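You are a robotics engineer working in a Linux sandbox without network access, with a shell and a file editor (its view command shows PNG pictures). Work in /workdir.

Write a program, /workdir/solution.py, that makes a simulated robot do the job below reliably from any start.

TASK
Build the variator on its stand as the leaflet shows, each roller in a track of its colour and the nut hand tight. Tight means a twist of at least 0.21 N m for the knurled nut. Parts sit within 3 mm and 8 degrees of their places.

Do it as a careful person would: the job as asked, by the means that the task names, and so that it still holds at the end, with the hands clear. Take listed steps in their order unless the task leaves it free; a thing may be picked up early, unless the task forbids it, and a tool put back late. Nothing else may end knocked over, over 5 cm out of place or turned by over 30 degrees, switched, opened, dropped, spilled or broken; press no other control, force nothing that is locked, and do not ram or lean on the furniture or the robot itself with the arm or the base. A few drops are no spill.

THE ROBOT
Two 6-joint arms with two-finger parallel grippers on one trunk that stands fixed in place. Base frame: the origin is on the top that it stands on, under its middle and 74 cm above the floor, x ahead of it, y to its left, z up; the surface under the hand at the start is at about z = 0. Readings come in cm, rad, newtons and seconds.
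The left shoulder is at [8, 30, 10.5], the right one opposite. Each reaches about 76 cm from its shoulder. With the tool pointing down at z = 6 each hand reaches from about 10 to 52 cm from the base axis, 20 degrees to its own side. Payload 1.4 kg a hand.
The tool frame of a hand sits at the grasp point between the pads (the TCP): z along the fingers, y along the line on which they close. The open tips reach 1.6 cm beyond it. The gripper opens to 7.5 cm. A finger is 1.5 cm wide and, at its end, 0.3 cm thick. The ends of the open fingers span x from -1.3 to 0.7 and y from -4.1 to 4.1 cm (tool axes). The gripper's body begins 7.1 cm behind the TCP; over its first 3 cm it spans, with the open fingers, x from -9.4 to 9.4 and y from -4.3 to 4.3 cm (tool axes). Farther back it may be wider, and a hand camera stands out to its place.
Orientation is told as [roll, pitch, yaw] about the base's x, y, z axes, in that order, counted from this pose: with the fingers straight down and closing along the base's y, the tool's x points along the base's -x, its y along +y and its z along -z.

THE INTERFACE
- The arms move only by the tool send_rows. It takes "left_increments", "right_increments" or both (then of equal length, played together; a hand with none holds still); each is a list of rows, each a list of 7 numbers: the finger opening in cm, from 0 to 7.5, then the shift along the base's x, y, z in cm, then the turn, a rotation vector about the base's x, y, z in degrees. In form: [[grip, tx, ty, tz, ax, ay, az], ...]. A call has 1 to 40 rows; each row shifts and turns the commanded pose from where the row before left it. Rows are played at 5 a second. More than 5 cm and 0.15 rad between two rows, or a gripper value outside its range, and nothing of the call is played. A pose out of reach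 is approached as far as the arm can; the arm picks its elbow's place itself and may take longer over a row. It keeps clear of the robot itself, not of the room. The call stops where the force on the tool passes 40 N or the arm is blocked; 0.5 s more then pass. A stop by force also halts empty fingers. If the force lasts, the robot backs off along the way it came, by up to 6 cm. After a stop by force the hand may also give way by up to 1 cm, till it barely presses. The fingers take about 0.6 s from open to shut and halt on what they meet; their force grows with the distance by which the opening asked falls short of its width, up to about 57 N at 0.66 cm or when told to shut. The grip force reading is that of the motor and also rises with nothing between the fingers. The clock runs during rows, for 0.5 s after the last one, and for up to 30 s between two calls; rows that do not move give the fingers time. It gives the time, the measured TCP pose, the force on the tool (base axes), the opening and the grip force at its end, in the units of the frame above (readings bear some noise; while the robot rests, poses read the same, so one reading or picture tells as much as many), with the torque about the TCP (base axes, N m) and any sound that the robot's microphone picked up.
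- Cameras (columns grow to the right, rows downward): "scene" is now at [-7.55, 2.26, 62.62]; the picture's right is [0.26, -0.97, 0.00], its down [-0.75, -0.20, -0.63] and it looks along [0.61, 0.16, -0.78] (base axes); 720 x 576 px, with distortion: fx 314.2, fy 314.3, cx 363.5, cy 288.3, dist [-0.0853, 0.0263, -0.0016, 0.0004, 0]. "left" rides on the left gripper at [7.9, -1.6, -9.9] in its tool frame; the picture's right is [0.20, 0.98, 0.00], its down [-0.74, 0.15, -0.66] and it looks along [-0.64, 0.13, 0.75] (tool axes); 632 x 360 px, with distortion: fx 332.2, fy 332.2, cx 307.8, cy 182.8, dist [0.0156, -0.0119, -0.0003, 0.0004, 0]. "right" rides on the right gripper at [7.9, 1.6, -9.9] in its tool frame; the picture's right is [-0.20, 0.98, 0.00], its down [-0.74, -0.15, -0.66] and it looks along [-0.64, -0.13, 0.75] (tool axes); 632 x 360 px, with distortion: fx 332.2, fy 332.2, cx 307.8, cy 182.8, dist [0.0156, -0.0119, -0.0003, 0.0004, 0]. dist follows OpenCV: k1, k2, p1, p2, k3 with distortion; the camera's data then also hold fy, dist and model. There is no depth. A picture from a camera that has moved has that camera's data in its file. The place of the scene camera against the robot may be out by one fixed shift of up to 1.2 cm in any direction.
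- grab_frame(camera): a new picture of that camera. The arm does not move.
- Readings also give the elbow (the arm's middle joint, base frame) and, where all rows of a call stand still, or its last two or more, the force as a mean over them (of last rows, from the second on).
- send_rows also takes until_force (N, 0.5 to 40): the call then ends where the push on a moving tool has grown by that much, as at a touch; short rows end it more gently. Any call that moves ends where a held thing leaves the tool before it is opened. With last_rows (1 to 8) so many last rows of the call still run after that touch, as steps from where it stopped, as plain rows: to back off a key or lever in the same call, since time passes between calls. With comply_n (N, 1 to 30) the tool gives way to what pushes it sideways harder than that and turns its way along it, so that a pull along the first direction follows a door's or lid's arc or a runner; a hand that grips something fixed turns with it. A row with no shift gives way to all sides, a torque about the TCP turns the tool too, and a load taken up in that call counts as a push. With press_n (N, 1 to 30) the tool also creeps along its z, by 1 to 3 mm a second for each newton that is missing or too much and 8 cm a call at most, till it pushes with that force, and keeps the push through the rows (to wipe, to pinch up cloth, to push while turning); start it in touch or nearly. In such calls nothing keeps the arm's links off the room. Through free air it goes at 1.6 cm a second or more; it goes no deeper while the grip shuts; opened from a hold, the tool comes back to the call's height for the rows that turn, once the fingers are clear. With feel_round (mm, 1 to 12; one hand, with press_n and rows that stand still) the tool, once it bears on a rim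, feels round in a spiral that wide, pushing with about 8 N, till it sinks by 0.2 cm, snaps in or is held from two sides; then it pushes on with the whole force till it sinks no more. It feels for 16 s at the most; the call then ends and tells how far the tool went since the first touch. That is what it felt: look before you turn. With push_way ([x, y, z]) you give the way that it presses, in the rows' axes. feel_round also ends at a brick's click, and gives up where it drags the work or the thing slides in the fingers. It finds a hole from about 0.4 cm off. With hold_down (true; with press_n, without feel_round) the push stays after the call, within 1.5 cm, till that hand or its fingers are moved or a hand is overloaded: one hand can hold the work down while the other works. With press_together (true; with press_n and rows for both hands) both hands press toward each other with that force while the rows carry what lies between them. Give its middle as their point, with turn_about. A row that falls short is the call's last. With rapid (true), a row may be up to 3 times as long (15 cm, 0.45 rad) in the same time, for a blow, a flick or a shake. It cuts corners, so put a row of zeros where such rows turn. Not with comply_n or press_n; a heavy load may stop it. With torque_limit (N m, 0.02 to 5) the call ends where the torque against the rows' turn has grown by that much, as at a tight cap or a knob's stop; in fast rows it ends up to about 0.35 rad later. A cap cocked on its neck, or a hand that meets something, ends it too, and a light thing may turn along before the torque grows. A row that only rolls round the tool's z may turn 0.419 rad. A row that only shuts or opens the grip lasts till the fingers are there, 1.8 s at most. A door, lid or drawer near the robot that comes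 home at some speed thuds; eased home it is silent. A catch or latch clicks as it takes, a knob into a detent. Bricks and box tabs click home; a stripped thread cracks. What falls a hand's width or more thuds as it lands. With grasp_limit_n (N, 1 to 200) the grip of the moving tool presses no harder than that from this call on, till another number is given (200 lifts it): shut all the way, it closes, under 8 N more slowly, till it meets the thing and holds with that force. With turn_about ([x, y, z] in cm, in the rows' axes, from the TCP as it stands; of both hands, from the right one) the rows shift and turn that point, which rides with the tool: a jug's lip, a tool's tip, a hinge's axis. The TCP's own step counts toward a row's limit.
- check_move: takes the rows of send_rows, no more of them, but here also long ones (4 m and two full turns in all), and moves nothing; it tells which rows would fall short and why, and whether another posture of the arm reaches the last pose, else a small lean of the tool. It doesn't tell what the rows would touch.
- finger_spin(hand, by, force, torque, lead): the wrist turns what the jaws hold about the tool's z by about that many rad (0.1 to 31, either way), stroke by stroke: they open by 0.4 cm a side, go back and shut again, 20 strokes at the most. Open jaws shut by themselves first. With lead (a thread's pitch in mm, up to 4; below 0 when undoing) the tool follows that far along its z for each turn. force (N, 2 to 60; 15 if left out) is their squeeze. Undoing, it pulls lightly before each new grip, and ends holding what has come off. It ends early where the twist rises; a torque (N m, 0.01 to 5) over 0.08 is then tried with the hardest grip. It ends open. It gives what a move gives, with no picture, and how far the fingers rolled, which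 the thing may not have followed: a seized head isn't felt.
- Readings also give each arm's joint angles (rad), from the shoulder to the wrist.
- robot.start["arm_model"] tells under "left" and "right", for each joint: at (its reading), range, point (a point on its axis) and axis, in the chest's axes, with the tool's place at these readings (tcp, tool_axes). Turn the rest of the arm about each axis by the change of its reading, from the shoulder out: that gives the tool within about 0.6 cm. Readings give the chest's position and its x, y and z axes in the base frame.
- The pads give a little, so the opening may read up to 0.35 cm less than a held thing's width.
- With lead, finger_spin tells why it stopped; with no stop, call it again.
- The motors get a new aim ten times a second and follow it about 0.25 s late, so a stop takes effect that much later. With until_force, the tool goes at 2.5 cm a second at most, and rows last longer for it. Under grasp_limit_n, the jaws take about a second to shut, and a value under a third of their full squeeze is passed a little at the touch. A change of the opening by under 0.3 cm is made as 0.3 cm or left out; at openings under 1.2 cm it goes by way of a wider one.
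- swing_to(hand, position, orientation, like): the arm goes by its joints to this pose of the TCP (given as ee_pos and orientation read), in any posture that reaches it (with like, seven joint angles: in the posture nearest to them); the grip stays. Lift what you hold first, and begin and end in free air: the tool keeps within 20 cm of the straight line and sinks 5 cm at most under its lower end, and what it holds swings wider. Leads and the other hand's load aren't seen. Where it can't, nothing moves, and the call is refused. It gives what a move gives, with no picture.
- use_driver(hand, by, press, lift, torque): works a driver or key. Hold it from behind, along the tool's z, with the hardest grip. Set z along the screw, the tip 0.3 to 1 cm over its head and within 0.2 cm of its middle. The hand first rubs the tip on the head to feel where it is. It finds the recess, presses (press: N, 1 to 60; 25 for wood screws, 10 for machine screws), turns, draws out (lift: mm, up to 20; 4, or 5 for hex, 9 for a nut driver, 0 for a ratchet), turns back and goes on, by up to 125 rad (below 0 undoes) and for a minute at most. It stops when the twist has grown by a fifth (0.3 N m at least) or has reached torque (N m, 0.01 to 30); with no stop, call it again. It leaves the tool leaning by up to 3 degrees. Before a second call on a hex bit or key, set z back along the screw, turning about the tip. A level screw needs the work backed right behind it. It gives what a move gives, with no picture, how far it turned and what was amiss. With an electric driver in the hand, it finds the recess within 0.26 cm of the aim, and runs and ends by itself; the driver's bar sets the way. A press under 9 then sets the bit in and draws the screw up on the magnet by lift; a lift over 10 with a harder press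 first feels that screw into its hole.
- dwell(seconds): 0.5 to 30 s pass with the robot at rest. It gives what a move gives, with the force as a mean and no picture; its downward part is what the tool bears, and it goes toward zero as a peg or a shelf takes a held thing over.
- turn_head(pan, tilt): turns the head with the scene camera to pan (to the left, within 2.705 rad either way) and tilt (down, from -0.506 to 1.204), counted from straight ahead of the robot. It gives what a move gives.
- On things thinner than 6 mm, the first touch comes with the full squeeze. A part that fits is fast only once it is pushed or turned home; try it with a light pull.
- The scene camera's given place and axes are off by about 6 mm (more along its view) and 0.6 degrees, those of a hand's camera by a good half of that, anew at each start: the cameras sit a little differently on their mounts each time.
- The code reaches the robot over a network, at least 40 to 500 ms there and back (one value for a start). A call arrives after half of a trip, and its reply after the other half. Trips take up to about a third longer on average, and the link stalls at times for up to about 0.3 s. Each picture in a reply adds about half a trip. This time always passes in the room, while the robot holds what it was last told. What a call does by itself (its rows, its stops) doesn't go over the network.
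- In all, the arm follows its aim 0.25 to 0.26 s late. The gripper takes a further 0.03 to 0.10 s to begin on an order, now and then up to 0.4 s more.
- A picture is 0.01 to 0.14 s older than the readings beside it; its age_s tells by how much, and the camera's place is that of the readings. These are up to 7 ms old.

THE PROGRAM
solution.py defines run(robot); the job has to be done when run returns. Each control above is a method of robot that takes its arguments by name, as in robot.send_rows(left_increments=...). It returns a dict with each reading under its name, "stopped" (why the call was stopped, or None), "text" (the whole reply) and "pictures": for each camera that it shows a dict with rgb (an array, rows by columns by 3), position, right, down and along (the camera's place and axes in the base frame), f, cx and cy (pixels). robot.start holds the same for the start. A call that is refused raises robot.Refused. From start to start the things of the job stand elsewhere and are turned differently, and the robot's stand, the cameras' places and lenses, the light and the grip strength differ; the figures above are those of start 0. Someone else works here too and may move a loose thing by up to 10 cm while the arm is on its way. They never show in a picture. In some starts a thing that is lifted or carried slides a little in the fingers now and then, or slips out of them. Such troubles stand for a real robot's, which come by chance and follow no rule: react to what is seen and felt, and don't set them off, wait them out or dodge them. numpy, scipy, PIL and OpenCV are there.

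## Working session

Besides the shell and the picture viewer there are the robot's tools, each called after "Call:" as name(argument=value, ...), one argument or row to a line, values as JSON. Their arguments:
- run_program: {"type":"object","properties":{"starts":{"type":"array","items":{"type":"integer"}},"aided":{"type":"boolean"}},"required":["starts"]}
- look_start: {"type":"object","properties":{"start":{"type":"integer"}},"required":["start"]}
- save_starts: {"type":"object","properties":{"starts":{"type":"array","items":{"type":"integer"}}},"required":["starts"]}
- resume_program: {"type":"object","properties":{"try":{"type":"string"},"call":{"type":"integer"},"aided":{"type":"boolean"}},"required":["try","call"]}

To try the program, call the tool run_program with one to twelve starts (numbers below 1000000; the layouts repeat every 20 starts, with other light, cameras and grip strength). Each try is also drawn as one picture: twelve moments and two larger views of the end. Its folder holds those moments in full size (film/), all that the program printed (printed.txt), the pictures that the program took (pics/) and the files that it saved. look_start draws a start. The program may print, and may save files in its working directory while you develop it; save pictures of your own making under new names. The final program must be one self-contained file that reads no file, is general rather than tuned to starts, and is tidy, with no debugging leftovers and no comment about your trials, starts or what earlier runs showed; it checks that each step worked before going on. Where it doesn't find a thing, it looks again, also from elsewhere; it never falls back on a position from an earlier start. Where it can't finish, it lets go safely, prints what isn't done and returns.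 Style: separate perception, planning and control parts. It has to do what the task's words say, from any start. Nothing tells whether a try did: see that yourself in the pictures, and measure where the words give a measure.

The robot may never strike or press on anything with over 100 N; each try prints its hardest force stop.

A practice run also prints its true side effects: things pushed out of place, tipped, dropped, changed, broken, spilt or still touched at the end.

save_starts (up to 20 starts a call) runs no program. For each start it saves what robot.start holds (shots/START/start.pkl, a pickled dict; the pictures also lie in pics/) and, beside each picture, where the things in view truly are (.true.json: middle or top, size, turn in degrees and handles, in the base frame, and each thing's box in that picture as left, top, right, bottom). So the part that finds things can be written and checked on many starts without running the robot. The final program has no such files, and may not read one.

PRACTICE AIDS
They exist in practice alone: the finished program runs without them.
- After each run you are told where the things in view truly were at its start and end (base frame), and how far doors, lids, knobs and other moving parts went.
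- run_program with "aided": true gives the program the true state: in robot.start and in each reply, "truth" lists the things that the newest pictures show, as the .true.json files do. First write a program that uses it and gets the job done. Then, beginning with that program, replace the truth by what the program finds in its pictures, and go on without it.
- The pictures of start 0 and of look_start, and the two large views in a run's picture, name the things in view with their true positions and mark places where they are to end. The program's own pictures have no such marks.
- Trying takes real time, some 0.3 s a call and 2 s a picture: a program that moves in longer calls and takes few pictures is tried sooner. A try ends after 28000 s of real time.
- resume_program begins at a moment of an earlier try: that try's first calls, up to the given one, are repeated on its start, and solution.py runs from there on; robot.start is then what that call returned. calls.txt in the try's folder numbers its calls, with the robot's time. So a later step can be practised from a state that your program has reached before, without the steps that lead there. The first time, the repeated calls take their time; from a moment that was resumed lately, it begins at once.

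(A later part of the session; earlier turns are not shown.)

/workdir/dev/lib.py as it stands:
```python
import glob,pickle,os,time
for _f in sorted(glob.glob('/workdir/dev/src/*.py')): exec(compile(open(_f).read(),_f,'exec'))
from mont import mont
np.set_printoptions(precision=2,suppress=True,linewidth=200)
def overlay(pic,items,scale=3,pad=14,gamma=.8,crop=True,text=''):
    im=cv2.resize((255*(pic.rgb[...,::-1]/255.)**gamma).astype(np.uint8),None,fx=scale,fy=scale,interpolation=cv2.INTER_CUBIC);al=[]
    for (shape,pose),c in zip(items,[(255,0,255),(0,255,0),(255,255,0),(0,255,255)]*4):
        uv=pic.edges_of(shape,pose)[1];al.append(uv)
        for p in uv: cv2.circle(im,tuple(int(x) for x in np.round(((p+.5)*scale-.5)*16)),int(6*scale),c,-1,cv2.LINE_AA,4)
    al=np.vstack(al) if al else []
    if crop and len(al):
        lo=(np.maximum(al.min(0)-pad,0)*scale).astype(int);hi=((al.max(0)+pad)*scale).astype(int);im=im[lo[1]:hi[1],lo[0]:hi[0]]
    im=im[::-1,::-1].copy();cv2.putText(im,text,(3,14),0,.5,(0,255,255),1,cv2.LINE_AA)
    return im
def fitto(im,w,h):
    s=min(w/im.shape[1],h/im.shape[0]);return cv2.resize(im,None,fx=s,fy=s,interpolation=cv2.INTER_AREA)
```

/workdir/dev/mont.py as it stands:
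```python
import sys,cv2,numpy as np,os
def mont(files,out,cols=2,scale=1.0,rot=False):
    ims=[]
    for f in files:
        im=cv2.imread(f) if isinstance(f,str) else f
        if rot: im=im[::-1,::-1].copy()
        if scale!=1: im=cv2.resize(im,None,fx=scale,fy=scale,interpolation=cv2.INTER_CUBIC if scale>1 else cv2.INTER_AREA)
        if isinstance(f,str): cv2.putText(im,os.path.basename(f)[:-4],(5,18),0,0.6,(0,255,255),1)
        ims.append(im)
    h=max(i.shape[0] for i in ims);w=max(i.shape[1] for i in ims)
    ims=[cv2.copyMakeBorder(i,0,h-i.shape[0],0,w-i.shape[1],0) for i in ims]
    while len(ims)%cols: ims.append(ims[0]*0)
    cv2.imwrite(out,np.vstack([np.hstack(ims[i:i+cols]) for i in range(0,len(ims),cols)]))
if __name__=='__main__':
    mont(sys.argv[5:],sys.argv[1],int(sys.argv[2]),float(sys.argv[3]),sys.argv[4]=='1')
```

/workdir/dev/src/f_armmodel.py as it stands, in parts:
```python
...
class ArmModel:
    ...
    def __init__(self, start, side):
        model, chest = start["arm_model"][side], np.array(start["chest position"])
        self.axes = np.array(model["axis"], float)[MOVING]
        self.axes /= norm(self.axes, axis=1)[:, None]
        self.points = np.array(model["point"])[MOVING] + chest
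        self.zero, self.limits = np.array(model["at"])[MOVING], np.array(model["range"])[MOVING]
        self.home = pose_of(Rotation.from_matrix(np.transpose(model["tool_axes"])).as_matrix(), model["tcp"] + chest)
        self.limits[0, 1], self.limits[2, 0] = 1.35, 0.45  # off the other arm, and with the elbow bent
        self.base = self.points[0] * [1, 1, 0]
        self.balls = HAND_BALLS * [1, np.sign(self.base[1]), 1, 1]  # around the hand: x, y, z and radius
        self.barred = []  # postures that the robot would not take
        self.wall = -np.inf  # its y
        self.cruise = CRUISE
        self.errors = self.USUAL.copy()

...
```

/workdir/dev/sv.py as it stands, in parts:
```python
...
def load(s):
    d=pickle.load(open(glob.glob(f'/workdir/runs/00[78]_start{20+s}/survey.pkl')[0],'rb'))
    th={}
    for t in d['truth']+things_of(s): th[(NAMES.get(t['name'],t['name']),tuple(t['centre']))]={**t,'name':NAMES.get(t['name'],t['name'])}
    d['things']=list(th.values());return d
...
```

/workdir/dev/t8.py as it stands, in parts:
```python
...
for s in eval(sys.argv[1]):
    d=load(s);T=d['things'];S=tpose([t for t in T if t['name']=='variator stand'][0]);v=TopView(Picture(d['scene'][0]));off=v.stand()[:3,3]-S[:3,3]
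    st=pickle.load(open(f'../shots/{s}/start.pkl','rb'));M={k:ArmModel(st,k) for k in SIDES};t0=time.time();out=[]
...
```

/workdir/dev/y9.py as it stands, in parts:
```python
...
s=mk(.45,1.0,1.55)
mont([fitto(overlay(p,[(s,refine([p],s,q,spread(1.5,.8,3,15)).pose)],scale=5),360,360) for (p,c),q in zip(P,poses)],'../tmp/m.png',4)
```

```bash
cd /workdir/dev; cat > vr.py <<'EOF'
"""Montage of the rollers in the pulley (last views before the plate) and of the finished variator."""
from lib import *
import json,sys
ST={0:(25.8,12.2),1:(27.6,-7.2),2:(26.3,6.7),3:(24.9,12),6:(28.5,7),8:(27.4,-4.3),11:(21.8,-9),12:(26.7,7.1),15:(27.5,2.8),16:(23.5,-8),17:(26.3,7.1),19:(27.1,-2.7),13:(30.1,-2.9),14:(29.4,-3.8)}
def stand(s):
    if s%20 not in ST:
        for f in glob.glob(f'/workdir/shots/{s%20}/pics/*.true.json'):
            for t in json.load(open(f))['things']:
                if t['name']=='variator stand': ST[s%20]=t['centre'][:2]
    return np.array(ST[s%20])
ims=[]
for d in sorted(glob.glob(f'/workdir/runs/{sys.argv[1]}_start*'))[slice(*eval(sys.argv[2]))]:
    s=int(d.split('start')[1]);c=stand(s);cand=[]
    for f in sorted(glob.glob(d+'/pics/*_[lr]*.json')):
        j=json.load(open(f));ax=np.array([j['right'],j['down'],j['along']]);v=ax@(np.r_[c,5.2]-j['position']);u=v[:2]/v[2]*j['f']+[j['cx'],j['cy']]
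        if not(0<v[2]<26 and 100<u[0]<530 and 60<u[1]<300): continue
        im=cv2.imread(f[:-4]+'png');r=int(6.3/v[2]*j['f']);P=np.pad(im,((r,r),(r,r),(0,0)));x,y=u.astype(int);crop=P[y:y+2*r,x:x+2*r][::-1,::-1]
        b,g,rr=cv2.split(np.log(crop.astype(np.float32)+8));red=((rr-g)>.55).mean();blue=((b-(rr+g)/2>.4)&(b>3.8)).mean()
        cand.append((f,crop,red,blue))
    good=[x for x in cand if x[2]>.012 and x[3]>.012]
    top=max(x[3] for x in good);good=[x for x in good if x[3]>.62*top]
    for f,crop,_,_ in good[-2:]+cand[-1:]:
        ims.append(cv2.putText(cv2.resize(crop,(260,260),interpolation=cv2.INTER_AREA),f'{s}:{os.path.basename(f)[:3]}',(3,14),0,.5,(0,255,255),1))
mont(ims,'../tmp/m.png',6)
EOF
python vr.py 026 0,12
```

```text
(no output)
```

View /workdir/tmp/m.png

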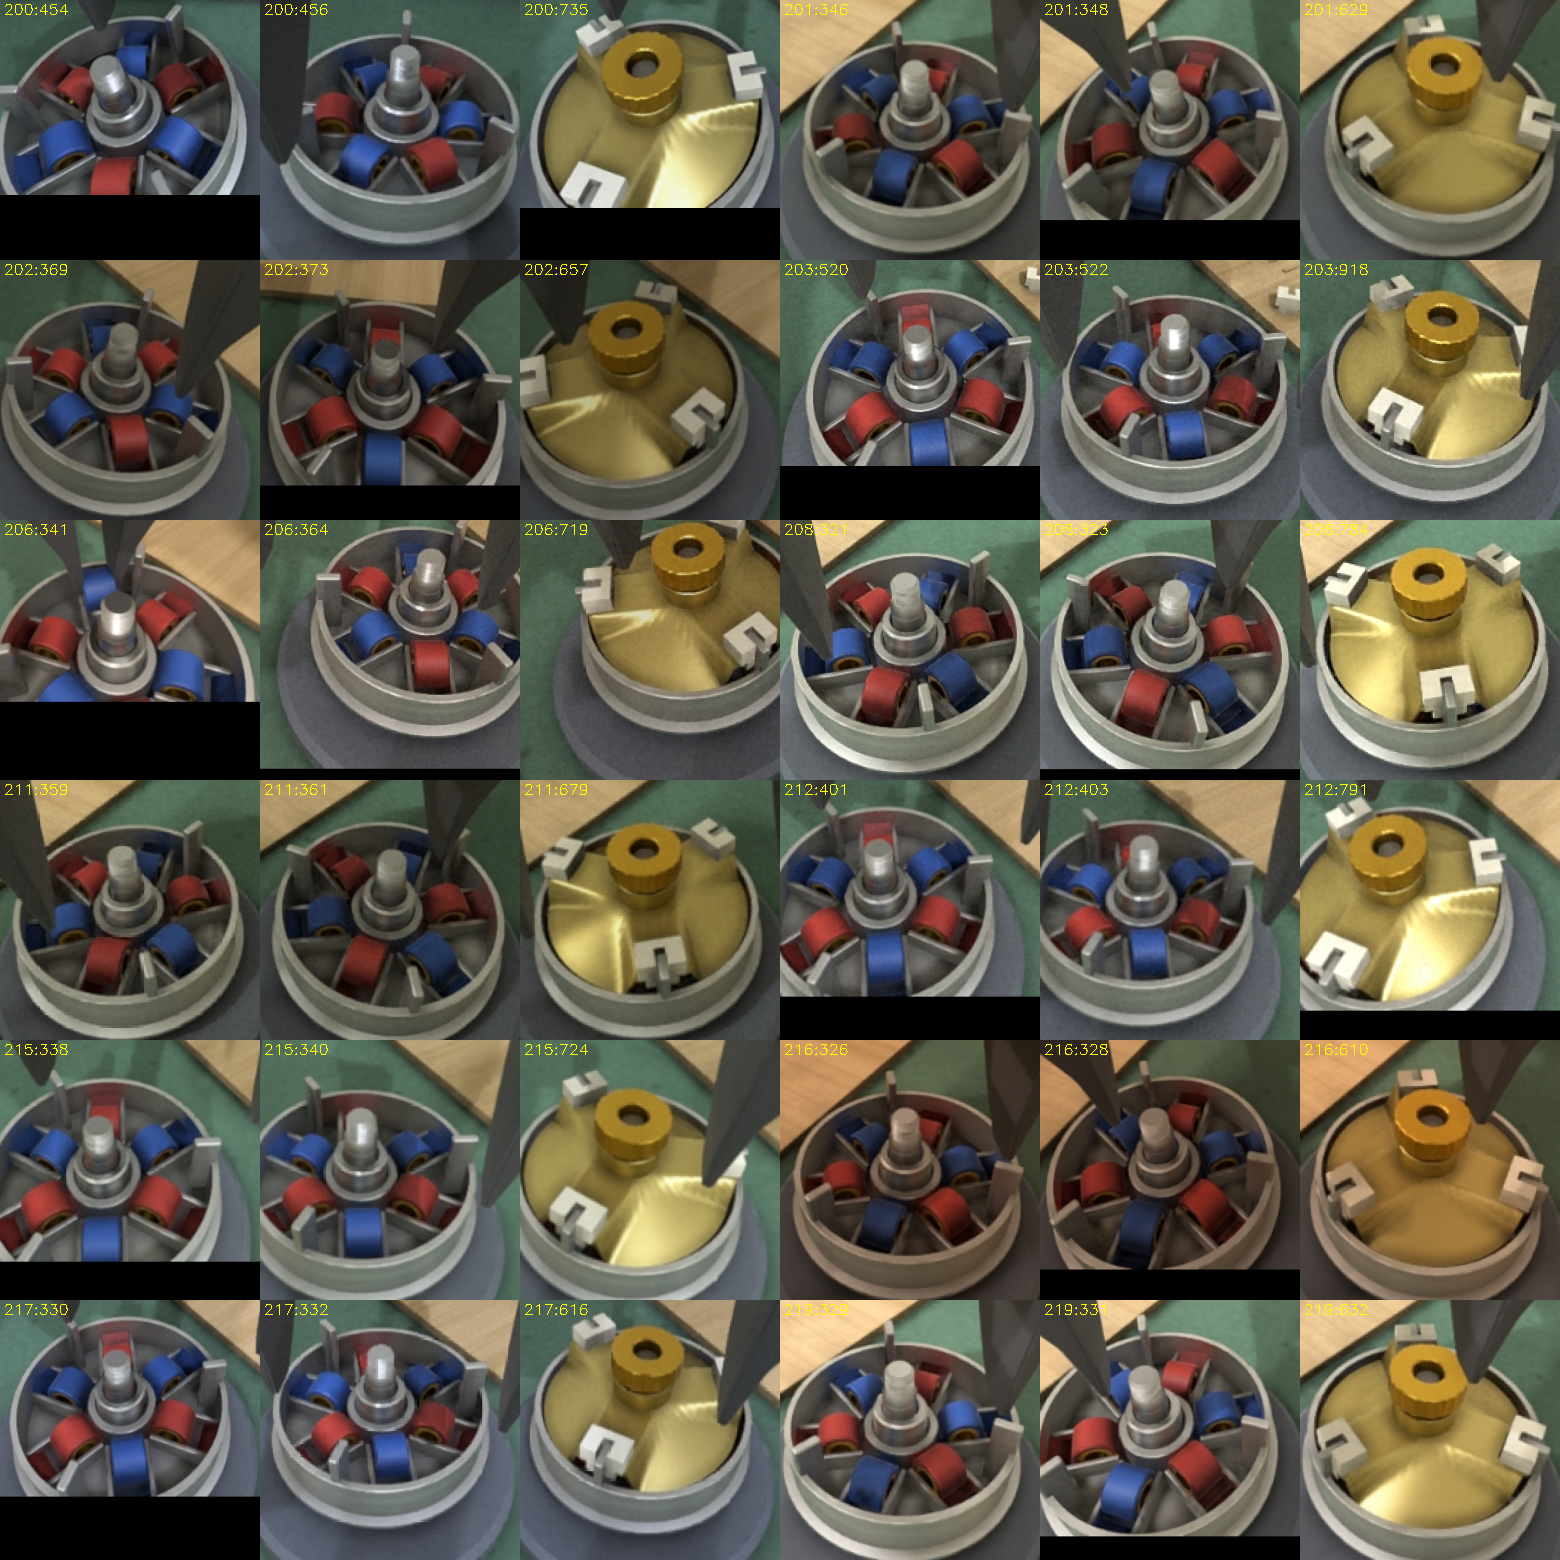

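Call:
run_program(
  starts=[204,205,207,209,210,213,214,218,228,235,231,226],
)

```text
start 204: the program ran to its end; ended at 1487 s after 589 calls; force stops 0; side effects: none; picture: runs/027_start204/film.png
truly, at the start (base frame, cm): variator stand middle [28.5, 7.0, 4.6], turned -90.0 degrees; steel bush middle [25.0, 28.0, 2.9], turned 94.0 degrees; pulley face middle [39.9, 24.4, 3.6], turned 80.0 degrees; ramp plate middle [22.3, 38.8, 2.2], turned -59.0 degrees; red roller middle [45.5, -9.0, 1.9], turned 0.0 degrees; blue roller middle [38.5, -9.0, 1.9], turned 0.0 degrees; red roller middle [45.5, -16.0, 1.9], turned 0.0 degrees; blue roller middle [38.5, -16.0, 1.9], turned 0.0 degrees; red roller middle [45.5, -23.0, 1.9], turned 0.0 degrees; blue roller middle [38.5, -23.0, 1.9], turned 0.0 degrees; slide piece middle [52.7, -27.5, 0.8], turned 100.0 degrees; slide piece middle [30.8, -36.4, 0.8], turned -49.0 degrees; slide piece middle [25.3, -25.3, 1.7], turned 35.0 degrees; knurled nut middle [20.6, -16.1, 1.7], turned -42.0 degrees; pulley parts board middle [35.8, 33.9, 1.8], turned -91.0 degrees; roller parts board middle [36.0, -17.5, 0.8], turned -90.0 degrees
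truly, at the end (base frame, cm): variator stand middle [28.5, 7.0, 4.6], turned -90.0 degrees; pulley face middle [28.5, 7.1, 5.5], turned 26.0 degrees; ramp plate middle [28.6, 7.0, 7.0], turned -95.0 degrees; slide piece middle [24.4, 7.4, 7.4], turned 175.0 degrees; slide piece middle [30.9, 10.4, 7.4], turned 56.0 degrees; slide piece middle [30.3, 3.3, 7.4], turned -65.0 degrees; knurled nut middle [28.5, 7.0, 9.0], turned 45.0 degrees; roller parts board middle [35.9, -17.5, 0.8], turned -90.0 degrees; pulley parts board middle [35.8, 33.9, 1.8], turned -91.0 degrees
Again: the ramp plate is not seen in its seat.
The variator is built.

start 205: the program ran to its end; ended at 1576 s after 587 calls; force stops 0; side effects: none; picture: runs/027_start205/film.png
truly, at the start (base frame, cm): variator stand middle [22.5, 11.5, 4.6], turned -87.0 degrees; steel bush middle [19.0, 28.0, 2.9], turned 105.0 degrees; pulley face middle [38.7, 10.0, 2.5], turned 95.0 degrees; ramp plate middle [20.7, 46.2, 2.2], turned -170.0 degrees; red roller middle [40.5, -4.0, 1.9], turned 0.0 degrees; blue roller middle [33.5, -4.0, 1.9], turned 0.0 degrees; red roller middle [40.5, -11.0, 1.9], turned 0.0 degrees; blue roller middle [33.5, -11.0, 1.9], turned 0.0 degrees; red roller middle [40.5, -18.0, 1.9], turned 0.0 degrees; blue roller middle [33.5, -18.0, 1.9], turned 0.0 degrees; slide piece middle [29.0, -12.5, 1.7], turned -2.0 degrees; slide piece middle [24.7, -3.2, 1.7], turned 45.0 degrees; slide piece middle [21.9, -14.2, 1.7], turned -132.0 degrees; knurled nut middle [16.0, -13.4, 1.7], turned -90.0 degrees; pulley parts board middle [28.6, 35.4, 1.8], turned -88.0 degrees; variator leaflet middle [57.4, 17.4, 13.3], turned -89.0 degrees
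truly, at the end (base frame, cm): variator stand middle [22.5, 11.5, 4.6], turned -87.0 degrees; pulley face middle [22.4, 11.6, 5.5], turned 97.0 degrees; ramp plate middle [22.4, 11.5, 7.0], turned 96.0 degrees; slide piece middle [26.6, 12.0, 7.4], turned 7.0 degrees; slide piece middle [20.0, 14.9, 7.4], turned 127.0 degrees; slide piece middle [20.8, 7.8, 7.4], turned -114.0 degrees; knurled nut middle [22.5, 11.5, 9.0], turned 25.0 degrees; variator leaflet middle [57.4, 17.4, 13.3], turned -89.0 degrees; pulley parts board middle [28.6, 35.4, 1.8], turned -88.0 degrees
The variator is built.

start 207: the program ran to its end; ended at 1431 s after 599 calls; force stops 0; side effects: none; picture: runs/027_start207/film.png
truly, at the start (base frame, cm): variator stand middle [31.0, 7.0, 4.6], turned -97.0 degrees; steel bush middle [24.3, 24.8, 2.9], turned -105.0 degrees; pulley face middle [42.2, 27.7, 3.9], turned -89.0 degrees; ramp plate middle [20.9, 33.3, 2.2], turned -168.0 degrees; red roller middle [45.5, -9.0, 1.9], turned 0.0 degrees; blue roller middle [38.5, -9.0, 1.9], turned 0.0 degrees; red roller middle [45.5, -16.0, 1.9], turned 0.0 degrees; blue roller middle [38.5, -16.0, 1.9], turned 0.0 degrees; red roller middle [45.5, -23.0, 1.9], turned 0.0 degrees; blue roller middle [38.5, -23.0, 1.9], turned 0.0 degrees; slide piece middle [33.3, -30.7, 1.7], turned -15.0 degrees; slide piece middle [24.4, -11.9, 1.7], turned -89.0 degrees; slide piece middle [28.8, -22.9, 1.7], turned 178.0 degrees; knurled nut middle [22.4, -18.1, 1.7], turned -147.0 degrees; pulley parts board middle [35.6, 32.0, 1.8], turned -89.0 degrees; roller parts board middle [36.0, -17.5, 0.8], turned -90.0 degrees
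truly, at the end (base frame, cm): variator stand middle [31.0, 7.0, 4.6], turned -97.0 degrees; pulley face middle [30.9, 7.0, 5.5], turned -155.0 degrees; ramp plate middle [31.0, 6.9, 7.0], turned -156.0 degrees; slide piece middle [35.1, 6.6, 7.4], turned -5.0 degrees; slide piece middle [29.3, 10.7, 7.4], turned 115.0 degrees; slide piece middle [28.5, 3.6, 7.4], turned -125.0 degrees; knurled nut middle [31.0, 7.0, 9.0], turned -27.0 degrees; pulley parts board middle [35.6, 32.0, 1.8], turned -89.0 degrees; roller parts board middle [36.0, -17.5, 0.8], turned -90.0 degrees
Again: the ramp plate is not seen in its seat.
The variator is built.

start 209: the program ran to its end; ended at 1449 s after 603 calls; force stops 0; side effects: none; picture: runs/027_start209/film.png
truly, at the start (base frame, cm): variator stand middle [30.0, 11.7, 4.6], turned 93.0 degrees; steel bush middle [23.7, 30.4, 2.9], turned 41.0 degrees; pulley face middle [40.5, 31.7, 3.9], turned -88.0 degrees; ramp plate middle [27.4, 50.9, 2.0], turned -122.0 degrees; red roller middle [45.5, -4.0, 1.9], turned 0.0 degrees; blue roller middle [38.5, -4.0, 1.9], turned 0.0 degrees; red roller middle [45.5, -11.0, 1.9], turned 0.0 degrees; blue roller middle [38.5, -11.0, 1.9], turned 0.0 degrees; red roller middle [45.5, -18.0, 1.9], turned 0.0 degrees; blue roller middle [38.5, -18.0, 1.9], turned 0.0 degrees; slide piece middle [38.5, -23.6, 1.7], turned 147.0 degrees; slide piece middle [29.4, -6.7, 1.7], turned -153.0 degrees; slide piece middle [25.2, -12.9, 1.7], turned 92.0 degrees; knurled nut middle [25.3, -18.7, 1.7], turned 178.0 degrees; pulley parts board middle [33.8, 35.9, 1.8], turned -88.0 degrees; roller parts board middle [36.0, -12.5, 0.8], turned -90.0 degrees
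truly, at the end (base frame, cm): variator stand middle [30.0, 11.7, 4.6], turned 93.0 degrees; pulley face middle [30.0, 11.8, 5.5], turned -153.0 degrees; ramp plate middle [29.9, 11.7, 7.0], turned 86.0 degrees; slide piece middle [27.7, 8.3, 7.4], turned -123.0 degrees; slide piece middle [28.1, 15.5, 7.4], turned 117.0 degrees; slide piece middle [34.1, 11.5, 7.4], turned -3.0 degrees; knurled nut middle [30.0, 11.7, 9.0], turned -68.0 degrees; pulley parts board middle [33.8, 35.9, 1.8], turned -88.0 degrees; variator leaflet middle [62.4, 11.0, 13.3], turned -91.0 degrees; roller parts board middle [36.0, -12.5, 0.8], turned -90.0 degrees
Again: the bush is not where it was.
The variator is built.

start 210: the program ran to its end; ended at 1937 s after 708 calls; force stops 0; side effects: none; picture: runs/027_start210/film.png
truly, at the start (base frame, cm): variator stand middle [33.6, 7.0, 4.6], turned -94.0 degrees; steel bush middle [26.4, 24.7, 2.9], turned -104.0 degrees; pulley face middle [41.7, 27.8, 3.9], turned -89.0 degrees; ramp plate middle [24.0, 34.2, 2.2], turned -157.0 degrees; red roller middle [45.0, -10.8, 1.9], turned 1.0 degrees; blue roller middle [38.0, -11.0, 1.9], turned 1.0 degrees; red roller middle [45.2, -17.8, 1.9], turned 1.0 degrees; blue roller middle [38.2, -18.0, 1.9], turned 1.0 degrees; red roller middle [45.3, -24.8, 1.9], turned 1.0 degrees; blue roller middle [38.3, -25.0, 1.9], turned 1.0 degrees; slide piece middle [50.5, -28.5, 1.7], turned -100.0 degrees; slide piece middle [30.9, -12.4, 1.7], turned 5.0 degrees; slide piece middle [31.7, -25.0, 1.7], turned -171.0 degrees; knurled nut middle [24.8, -27.6, 1.7], turned -47.0 degrees; pulley parts board middle [35.1, 32.2, 1.8], turned -89.0 degrees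; roller parts board middle [35.6, -19.5, 0.8], turned -89.0 degrees
truly, at the end (base frame, cm): variator stand middle [33.6, 7.0, 4.6], turned -94.0 degrees; pulley face middle [33.6, 7.1, 5.5], turned -158.0 degrees; ramp plate middle [33.5, 7.0, 7.0], turned 81.0 degrees; slide piece middle [31.0, 3.8, 7.4], turned -128.0 degrees; slide piece middle [37.7, 6.4, 7.4], turned -8.0 degrees; slide piece middle [32.1, 10.9, 7.4], turned 112.0 degrees; knurled nut middle [33.6, 7.0, 9.0], turned 104.0 degrees; pulley parts board middle [35.1, 32.2, 1.8], turned -89.0 degrees; variator leaflet middle [63.4, 12.2, 13.3], turned -90.0 degrees; roller parts board middle [35.7, -19.5, 0.8], turned -89.0 degrees
Again: the left arm stopped: stopped in row 6 (left hand): the held thing left the tool; the commanded pose is now the measured one.
The variator is built.

start 213: the program ran to its end; ended at 1477 s after 599 calls; force stops 0; side effects: none; picture: runs/027_start213/film.png
truly, at the start (base frame, cm): variator stand middle [30.1, -2.9, 4.6], turned -91.0 degrees; steel bush middle [23.1, 17.3, 2.9], turned -73.0 degrees; pulley face middle [42.1, 17.5, 3.9], turned -89.0 degrees; ramp plate middle [31.8, 33.8, 2.2], turned 37.0 degrees; red roller middle [45.5, -19.0, 1.9], turned 0.0 degrees; blue roller middle [38.5, -19.0, 1.9], turned 0.0 degrees; red roller middle [45.5, -26.0, 1.9], turned 0.0 degrees; blue roller middle [38.5, -26.0, 1.9], turned 0.0 degrees; red roller middle [45.5, -33.0, 1.9], turned 0.0 degrees; blue roller middle [38.5, -33.0, 1.9], turned 0.0 degrees; slide piece middle [30.6, -14.4, 1.7], turned 149.0 degrees; slide piece middle [25.9, -18.7, 1.7], turned 123.0 degrees; slide piece middle [24.6, -30.1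, 1.7], turned 39.0 degrees; knurled nut middle [31.6, -33.6, 1.7], turned 92.0 degrees; roller parts board middle [36.0, -27.5, 0.8], turned -90.0 degrees; pulley parts board middle [35.5, 21.8, 1.8], turned -89.0 degrees
truly, at the end (base frame, cm): variator stand middle [30.1, -2.9, 4.6], turned -91.0 degrees; pulley face middle [30.1, -2.9, 5.5], turned -166.0 degrees; ramp plate middle [30.2, -2.9, 7.0], turned -47.0 degrees; slide piece middle [27.2, -5.7, 7.4], turned -136.0 degrees; slide piece middle [29.2, 1.1, 7.4], turned 104.0 degrees; slide piece middle [34.1, -4.1, 7.4], turned -16.0 degrees; knurled nut middle [30.1, -2.9, 9.0], turned -130.0 degrees; pulley parts board middle [35.5, 21.8, 1.8], turned -89.0 degrees; roller parts board middle [36.0, -27.5, 0.8], turned -90.0 degrees; new brake pad middle [30.0, 48.5, 4.4], turned -90.0 degrees
The variator is built.

start 214: the program ran to its end; ended at 1393 s after 604 calls; force stops 0; side effects: none; picture: runs/027_start214/film.png
truly, at the start (base frame, cm): variator stand middle [29.4, -3.8, 4.6], turned 96.0 degrees; steel bush middle [21.7, 17.2, 2.9], turned 17.0 degrees; pulley face middle [37.2, 18.2, 3.5], turned -167.0 degrees; ramp plate middle [27.3, 36.6, 2.0], turned 153.0 degrees; red roller middle [45.5, -19.0, 1.9], turned 0.0 degrees; blue roller middle [38.5, -19.0, 1.9], turned 0.0 degrees; red roller middle [45.5, -26.0, 1.9], turned 0.0 degrees; blue roller middle [38.5, -26.0, 1.9], turned 0.0 degrees; red roller middle [45.5, -33.0, 1.9], turned 0.0 degrees; blue roller middle [38.5, -33.0, 1.9], turned 0.0 degrees; slide piece middle [31.7, -21.0, 1.7], turned -63.0 degrees; slide piece middle [21.7, -18.6, 1.7], turned 92.0 degrees; slide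 piece middle [23.5, -30.1, 1.7], turned 164.0 degrees; knurled nut middle [28.0, -35.7, 1.7], turned -59.0 degrees; roller parts board middle [36.0, -27.5, 0.8], turned -90.0 degrees; pulley parts board middle [36.0, 21.5, 1.8], turned -90.0 degrees
truly, at the end (base frame, cm): variator stand middle [29.4, -3.8, 4.6], turned 96.0 degrees; pulley face middle [29.4, -3.8, 5.5], turned 136.0 degrees; ramp plate middle [29.4, -3.7, 7.0], turned 14.0 degrees; blue roller middle [26.6, -4.5, 5.2], turned 16.0 degrees; slide piece middle [30.5, -7.8, 7.4], turned -74.0 degrees; slide piece middle [32.3, -0.8, 7.4], turned 46.0 degrees; slide piece middle [25.4, -2.7, 7.4], turned 165.0 degrees; knurled nut middle [29.4, -3.8, 9.0], turned 58.0 degrees; pulley parts board middle [36.0, 21.5, 1.8], turned -90.0 degrees; roller parts board middle [36.0, -27.5, 0.8], turned -90.0 degrees; new brake pad middle [30.0, 48.5, 4.4], turned -90.0 degrees
Again: the red roller is not where it was.
The variator is built.

start 218: the program ran to its end; ended at 1541 s after 591 calls; force stops 0; side effects: none; picture: runs/027_start218/film.png
truly, at the start (base frame, cm): variator stand middle [32.7, 6.7, 4.6], turned -84.0 degrees; steel bush middle [23.0, 24.2, 2.9], turned 117.0 degrees; pulley face middle [41.4, 27.2, 3.9], turned -92.0 degrees; red roller middle [45.5, -9.0, 1.9], turned 0.0 degrees; blue roller middle [38.5, -9.0, 1.9], turned 0.0 degrees; red roller middle [45.5, -16.0, 1.9], turned 0.0 degrees; blue roller middle [38.5, -16.0, 1.9], turned 0.0 degrees; red roller middle [45.5, -23.0, 1.9], turned 0.0 degrees; blue roller middle [38.5, -23.0, 1.9], turned 0.0 degrees; slide piece middle [41.9, -20.9, 1.7], turned 177.0 degrees; slide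 piece middle [25.6, -13.8, 1.7], turned 63.0 degrees; slide piece middle [31.4, -23.4, 1.7], turned 9.0 degrees; knurled nut middle [20.7, -25.9, 1.7], turned 25.0 degrees; pulley parts board middle [35.1, 31.9, 1.8], turned -92.0 degrees; roller parts board middle [36.0, -17.5, 0.8], turned -90.0 degrees; new brake pad middle [30.0, 58.5, 4.4], turned -90.0 degrees
truly, at the end (base frame, cm): variator stand middle [32.7, 6.7, 4.6], turned -84.0 degrees; pulley face middle [32.7, 6.7, 5.5], turned -157.0 degrees; ramp plate middle [32.7, 6.7, 7.0], turned -37.0 degrees; slide piece middle [30.2, 3.4, 7.4], turned -127.0 degrees; slide piece middle [31.1, 10.5, 7.4], turned 113.0 degrees; slide piece middle [36.8, 6.2, 7.4], turned -8.0 degrees; knurled nut middle [32.7, 6.7, 9.0], turned 60.0 degrees; pulley parts board middle [35.1, 31.9, 1.8], turned -92.0 degrees; variator leaflet middle [62.5, 7.5, 13.3], turned -90.0 degrees; roller parts board middle [36.0, -17.5, 0.8], turned -90.0 degrees
Again: the slide piece is not where it was.
The variator is built.

start 228: the program ran to its end; ended at 1500 s after 611 calls; force stops 0; side effects: none; picture: runs/027_start228/film.png
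truly, at the start (base frame, cm): variator stand middle [27.4, -4.3, 4.6], turned -91.0 degrees; steel bush middle [22.1, 14.7, 2.9], turned 8.0 degrees; pulley face middle [44.1, -5.8, 2.5], turned -179.0 degrees; ramp plate middle [21.5, 32.9, 2.0], turned -69.0 degrees; red roller middle [45.5, -19.0, 1.9], turned 0.0 degrees; blue roller middle [38.5, -19.0, 1.9], turned 0.0 degrees; red roller middle [45.5, -26.0, 1.9], turned 0.0 degrees; blue roller middle [38.5, -26.0, 1.9], turned 0.0 degrees; red roller middle [45.5, -33.0, 1.9], turned 0.0 degrees; blue roller middle [38.5, -33.0, 1.9], turned 0.0 degrees; slide piece middle [22.1, -16.0, 1.7], turned 25.0 degrees; slide piece middle [21.3, -20.5, 1.7], turned -177.0 degrees; knurled nut middle [19.8, -27.3, 1.3], turned -42.0 degrees; roller parts board middle [36.0, -27.5, 0.8], turned -90.0 degrees; pulley parts board middle [36.0, 21.5, 1.8], turned -90.0 degrees; pad holder middle [27.5, 51.0, 1.4], turned -90.0 degrees
truly, at the end (base frame, cm): variator stand middle [27.4, -4.3, 4.6], turned -91.0 degrees; pulley face middle [27.3, -4.3, 5.5], turned -162.0 degrees; ramp plate middle [27.4, -4.2, 7.0], turned -42.0 degrees; red roller middle [27.9, -1.4, 5.2], turned 78.0 degrees; slide piece middle [26.1, -0.3, 7.4], turned 108.0 degrees; slide piece middle [24.6, -7.3, 7.4], turned -132.0 degrees; slide piece middle [31.4, -5.2, 7.4], turned -12.0 degrees; knurled nut middle [27.4, -4.3, 9.0], turned 33.0 degrees; roller parts board middle [36.0, -27.5, 0.8], turned -90.0 degrees; pulley parts board middle [36.0, 21.5, 1.8], turned -90.0 degrees
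Again: the red roller is not where it was.
Again: no hand can take the red roller as it lies.
The variator is built.

start 235: the program ran to its end; ended at 1579 s after 638 calls; force stops 0; side effects: none; picture: runs/027_start235/film.png
truly, at the start (base frame, cm): variator stand middle [27.5, 2.8, 4.6], turned -92.0 degrees; steel bush middle [21.8, 23.0, 2.9], turned -39.0 degrees; pulley face middle [43.8, 10.4, 2.9], turned 85.0 degrees; ramp plate middle [21.4, 34.5, 2.2], turned -108.0 degrees; red roller middle [44.7, -18.0, 1.9], turned -8.0 degrees; blue roller middle [37.8, -16.9, 1.9], turned -8.0 degrees; red roller middle [43.7, -24.9, 1.9], turned -8.0 degrees; blue roller middle [36.8, -23.9, 1.9], turned -8.0 degrees; red roller middle [42.7, -31.8, 1.9], turned -8.0 degrees; blue roller middle [35.8, -30.8, 1.9], turned -8.0 degrees; slide piece middle [19.2, -7.3, 1.0], turned -133.0 degrees; slide piece middle [20.3, -17.3, 1.7], turned -85.0 degrees; slide piece middle [22.5, -23.6, 1.7], turned -83.0 degrees; knurled nut middle [17.6, -22.4, 1.0], turned 49.0 degrees; pulley parts board middle [36.0, 26.5, 1.8], turned -90.0 degrees; roller parts board middle [34.1, -25.0, 0.8], turned -98.0 degrees
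truly, at the end (base frame, cm): variator stand middle [27.5, 2.8, 4.6], turned -92.0 degrees; pulley face middle [27.4, 2.7, 5.5], turned 84.0 degrees; ramp plate middle [27.4, 2.7, 7.0], turned 84.0 degrees; slide piece middle [31.6, 2.3, 7.4], turned -6.0 degrees; slide piece middle [25.8, 6.5, 7.4], turned 114.0 degrees; slide piece middle [25.0, -0.6, 7.4], turned -126.0 degrees; knurled nut middle [27.5, 2.8, 9.0], turned -170.0 degrees; roller parts board middle [34.1, -25.0, 0.8], turned -98.0 degrees; pulley parts board middle [36.0, 26.5, 1.8], turned -90.0 degrees
Again: the blue roller is not where it was.
The variator is built.

start 231: the program ran to its end; ended at 1428 s after 559 calls; force stops 0; side effects: none; picture: runs/027_start231/film.png
truly, at the start (base frame, cm): variator stand middle [21.8, -9.0, 4.6], turned -87.0 degrees; steel bush middle [16.5, 12.5, 2.9], turned 139.0 degrees; pulley face middle [38.0, -2.4, 2.5], turned -177.0 degrees; ramp plate middle [17.6, 24.6, 2.2], turned -83.0 degrees; red roller middle [40.5, -24.0, 1.9], turned 0.0 degrees; blue roller middle [33.5, -24.0, 1.9], turned 0.0 degrees; red roller middle [40.5, -31.0, 1.9], turned 0.0 degrees; blue roller middle [33.5, -31.0, 1.9], turned 0.0 degrees; red roller middle [40.5, -38.0, 1.9], turned 0.0 degrees; blue roller middle [33.5, -38.0, 1.9], turned 0.0 degrees; slide piece middle [38.4, -33.9, 1.7], turned -112.0 degrees; slide piece middle [19.7, -28.4, 1.7], turned -73.0 degrees; slide piece middle [26.1, -32.4, 1.7], turned -70.0 degrees; roller parts board middle [31.0, -32.5, 0.8], turned -90.0 degrees; pulley parts board middle [29.3, 16.3, 1.8], turned -89.0 degrees; variator leaflet middle [57.8, -11.1, 13.3], turned -90.0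 degrees
truly, at the end (base frame, cm): variator stand middle [21.8, -9.0, 4.6], turned -87.0 degrees; pulley face middle [21.8, -9.0, 5.5], turned -159.0 degrees; ramp plate middle [21.8, -9.0, 7.0], turned -160.0 degrees; slide piece middle [19.3, -12.2, 7.4], turned -130.0 degrees; slide piece middle [20.3, -5.1, 7.4], turned 111.0 degrees; slide piece middle [25.9, -9.7, 7.4], turned -10.0 degrees; knurled nut middle [21.8, -9.0, 9.0], turned -107.0 degrees; variator leaflet middle [57.8, -11.1, 13.3], turned -90.0 degrees; new brake pad middle [25.0, 43.5, 4.4], turned -90.0 degrees; roller parts board middle [31.0, -32.5, 0.8], turned -90.0 degrees; pulley parts board middle [29.3, 16.3, 1.8], turned -89.0 degrees
The variator is built.

start 226: the program ran to its end; ended at 1515 s after 600 calls; force stops 0; side effects: none; picture: runs/027_start226/film.png
truly, at the start (base frame, cm): variator stand middle [28.5, 7.0, 4.6], turned -90.0 degrees; steel bush middle [22.3, 25.9, 2.9], turned -123.0 degrees; pulley face middle [39.1, 22.3, 3.5], turned -82.0 degrees; ramp plate middle [20.1, 36.9, 2.0], turned -102.0 degrees; red roller middle [45.5, -9.0, 1.9], turned 0.0 degrees; blue roller middle [38.5, -9.0, 1.9], turned 0.0 degrees; red roller middle [45.5, -16.0, 1.9], turned 0.0 degrees; blue roller middle [38.5, -16.0, 1.9], turned 0.0 degrees; red roller middle [45.5, -23.0, 1.9], turned 0.0 degrees; blue roller middle [38.5, -23.0, 1.9], turned 0.0 degrees; slide piece middle [39.1, -27.1, 1.7], turned -11.0 degrees; slide piece middle [30.3, -34.5, 0.8], turned -136.0 degrees; slide piece middle [18.5, -24.8, 0.6], turned -173.0 degrees; knurled nut middle [23.6, -18.9, 1.7], turned -57.0 degrees; pulley parts board middle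 [36.0, 31.5, 1.8], turned -90.0 degrees; roller parts board middle [36.0, -17.5, 0.8], turned -90.0 degrees
truly, at the end (base frame, cm): variator stand middle [28.5, 7.0, 4.6], turned -90.0 degrees; pulley face middle [28.5, 7.0, 5.5], turned -96.0 degrees; ramp plate middle [28.5, 7.0, 7.0], turned 143.0 degrees; slide piece middle [31.0, 10.3, 7.4], turned 54.0 degrees; slide piece middle [30.1, 3.2, 7.4], turned -66.0 degrees; slide piece middle [24.4, 7.5, 7.4], turned 174.0 degrees; knurled nut middle [28.5, 7.0, 9.0], turned 57.0 degrees; pulley parts board middle [36.0, 31.5, 1.8], turned -90.0 degrees; roller parts board middle [36.0, -17.5, 0.8], turned -90.0 degrees; variator leaflet middle [62.2, 7.1, 13.3], turned -89.0 degrees
The variator is built.
```

```bash
cd /workdir/dev; python vr.py 027 0,12; cmp ../solution.py ../runs/027_start226/solution.py && cmp ../solution.py ../runs/026_start208/solution.py && echo same; cat ../runs/02[67]_start*/printed.txt | cut -c1-90 | sed 's/row [0-9]*/row N/' | sort | uniq -c | sort -rn; for d in ../runs/02[67]_start*; do grep -q Again $d/printed.txt || echo -n "clean:${d##*start} "; done
```

```text
same
     24 The variator is built.
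      7 Again: the blue roller is not where it was.
      5 Again: the red roller is not where it was.
      3 Again: the ramp plate is not seen in its seat.
      2 Again: the slide piece is not where it was.
      2 Again: the left arm stopped: stopped in row N (left hand): the held thing left the tool; t
      2 Again: no hand can take the red roller as it lies.
      1 Again: the slide piece is not seen in its seat.
      1 Again: the right arm stopped: stopped in row N (right hand): the held thing left the tool;
      1 Again: the pulley is not where it was.
      1 Again: the nut does not go in.
      1 Again: the fingers missed the slide piece.
      1 Again: the fingers missed the red roller.
      1 Again: the bush is not where it was.
      1 Again: the blue roller does not go in.
clean:216 clean:217 clean:219 clean:205 clean:213 clean:226 clean:231 
```

View /workdir/tmp/m.png

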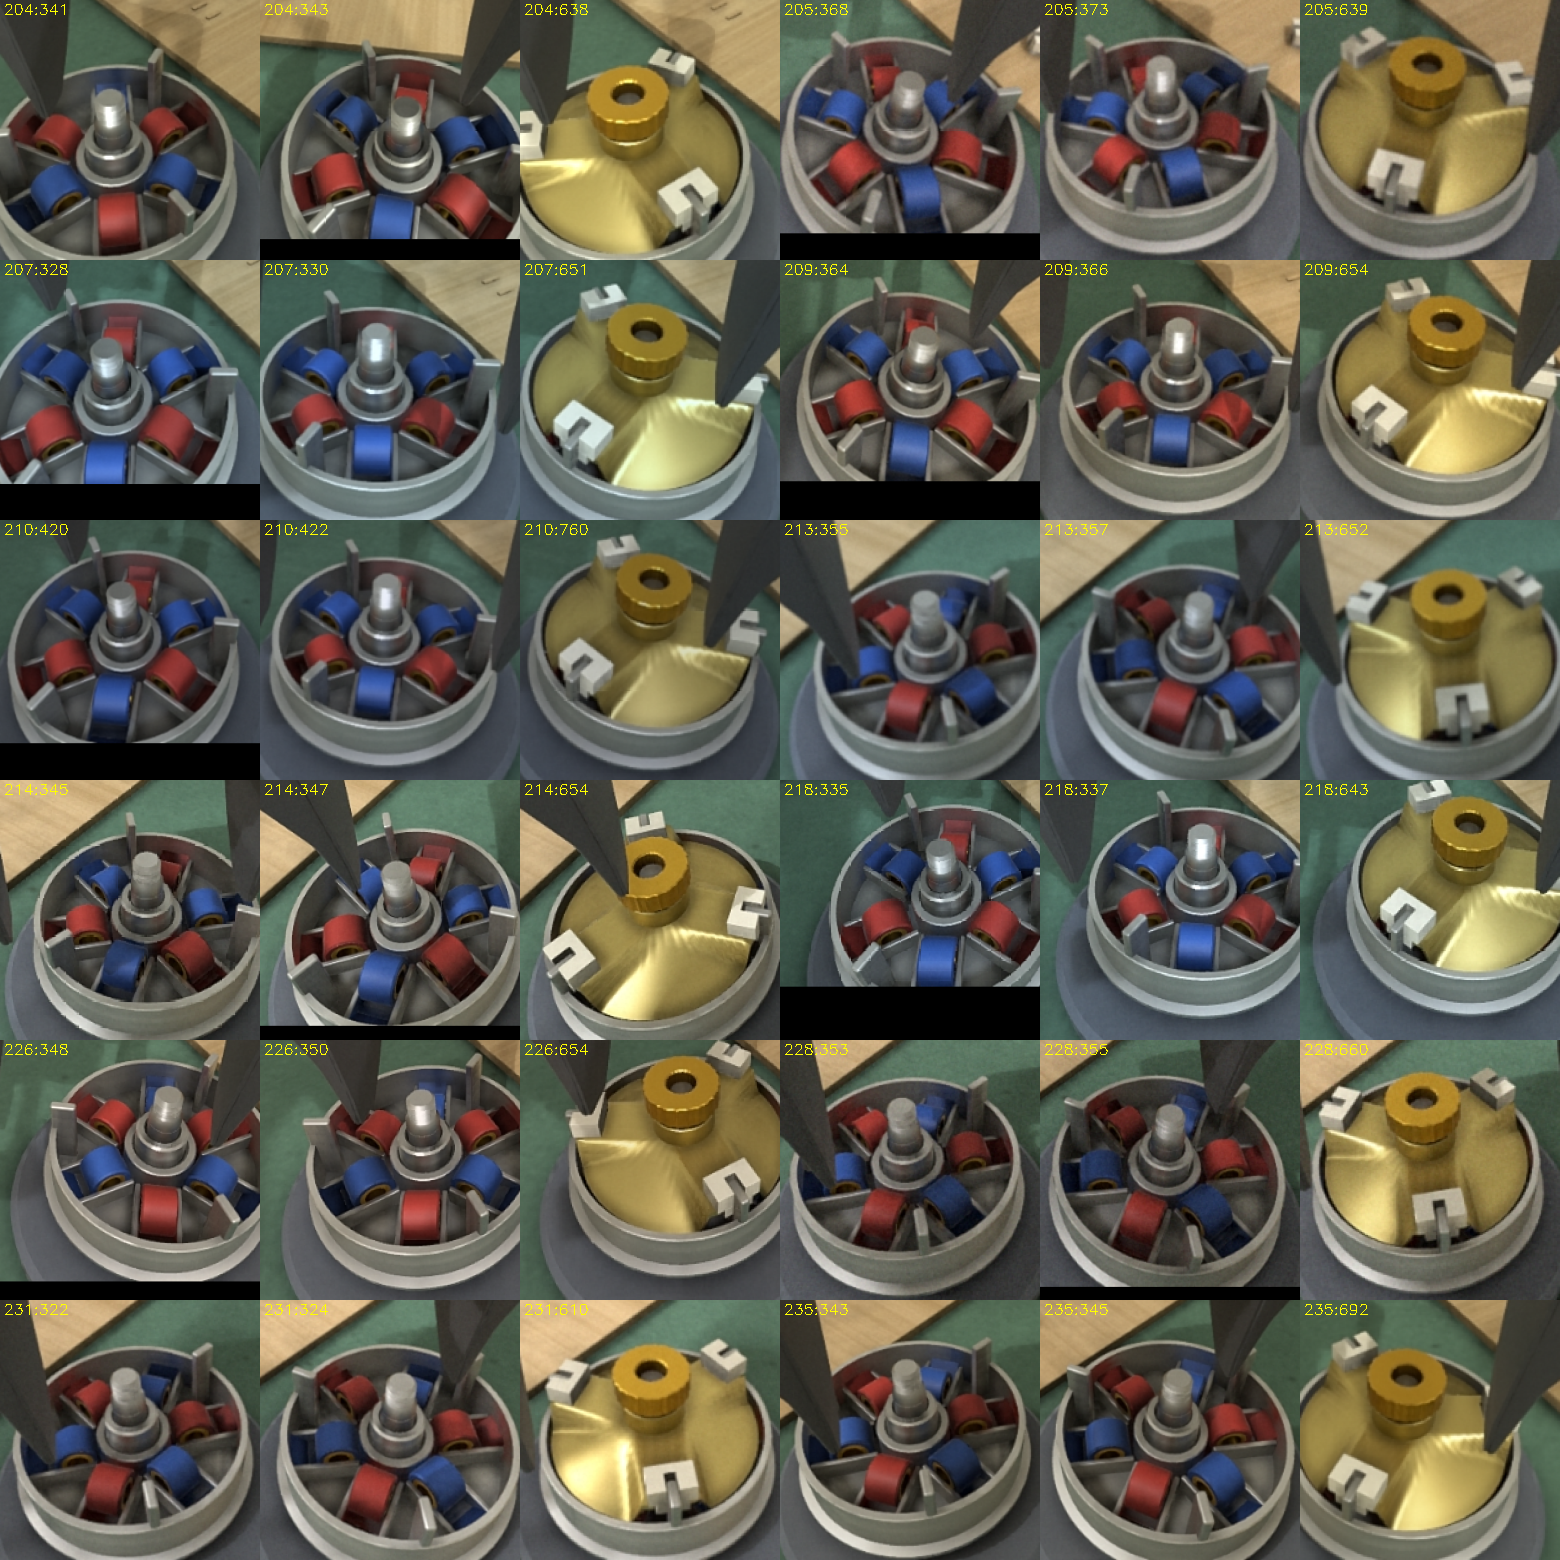

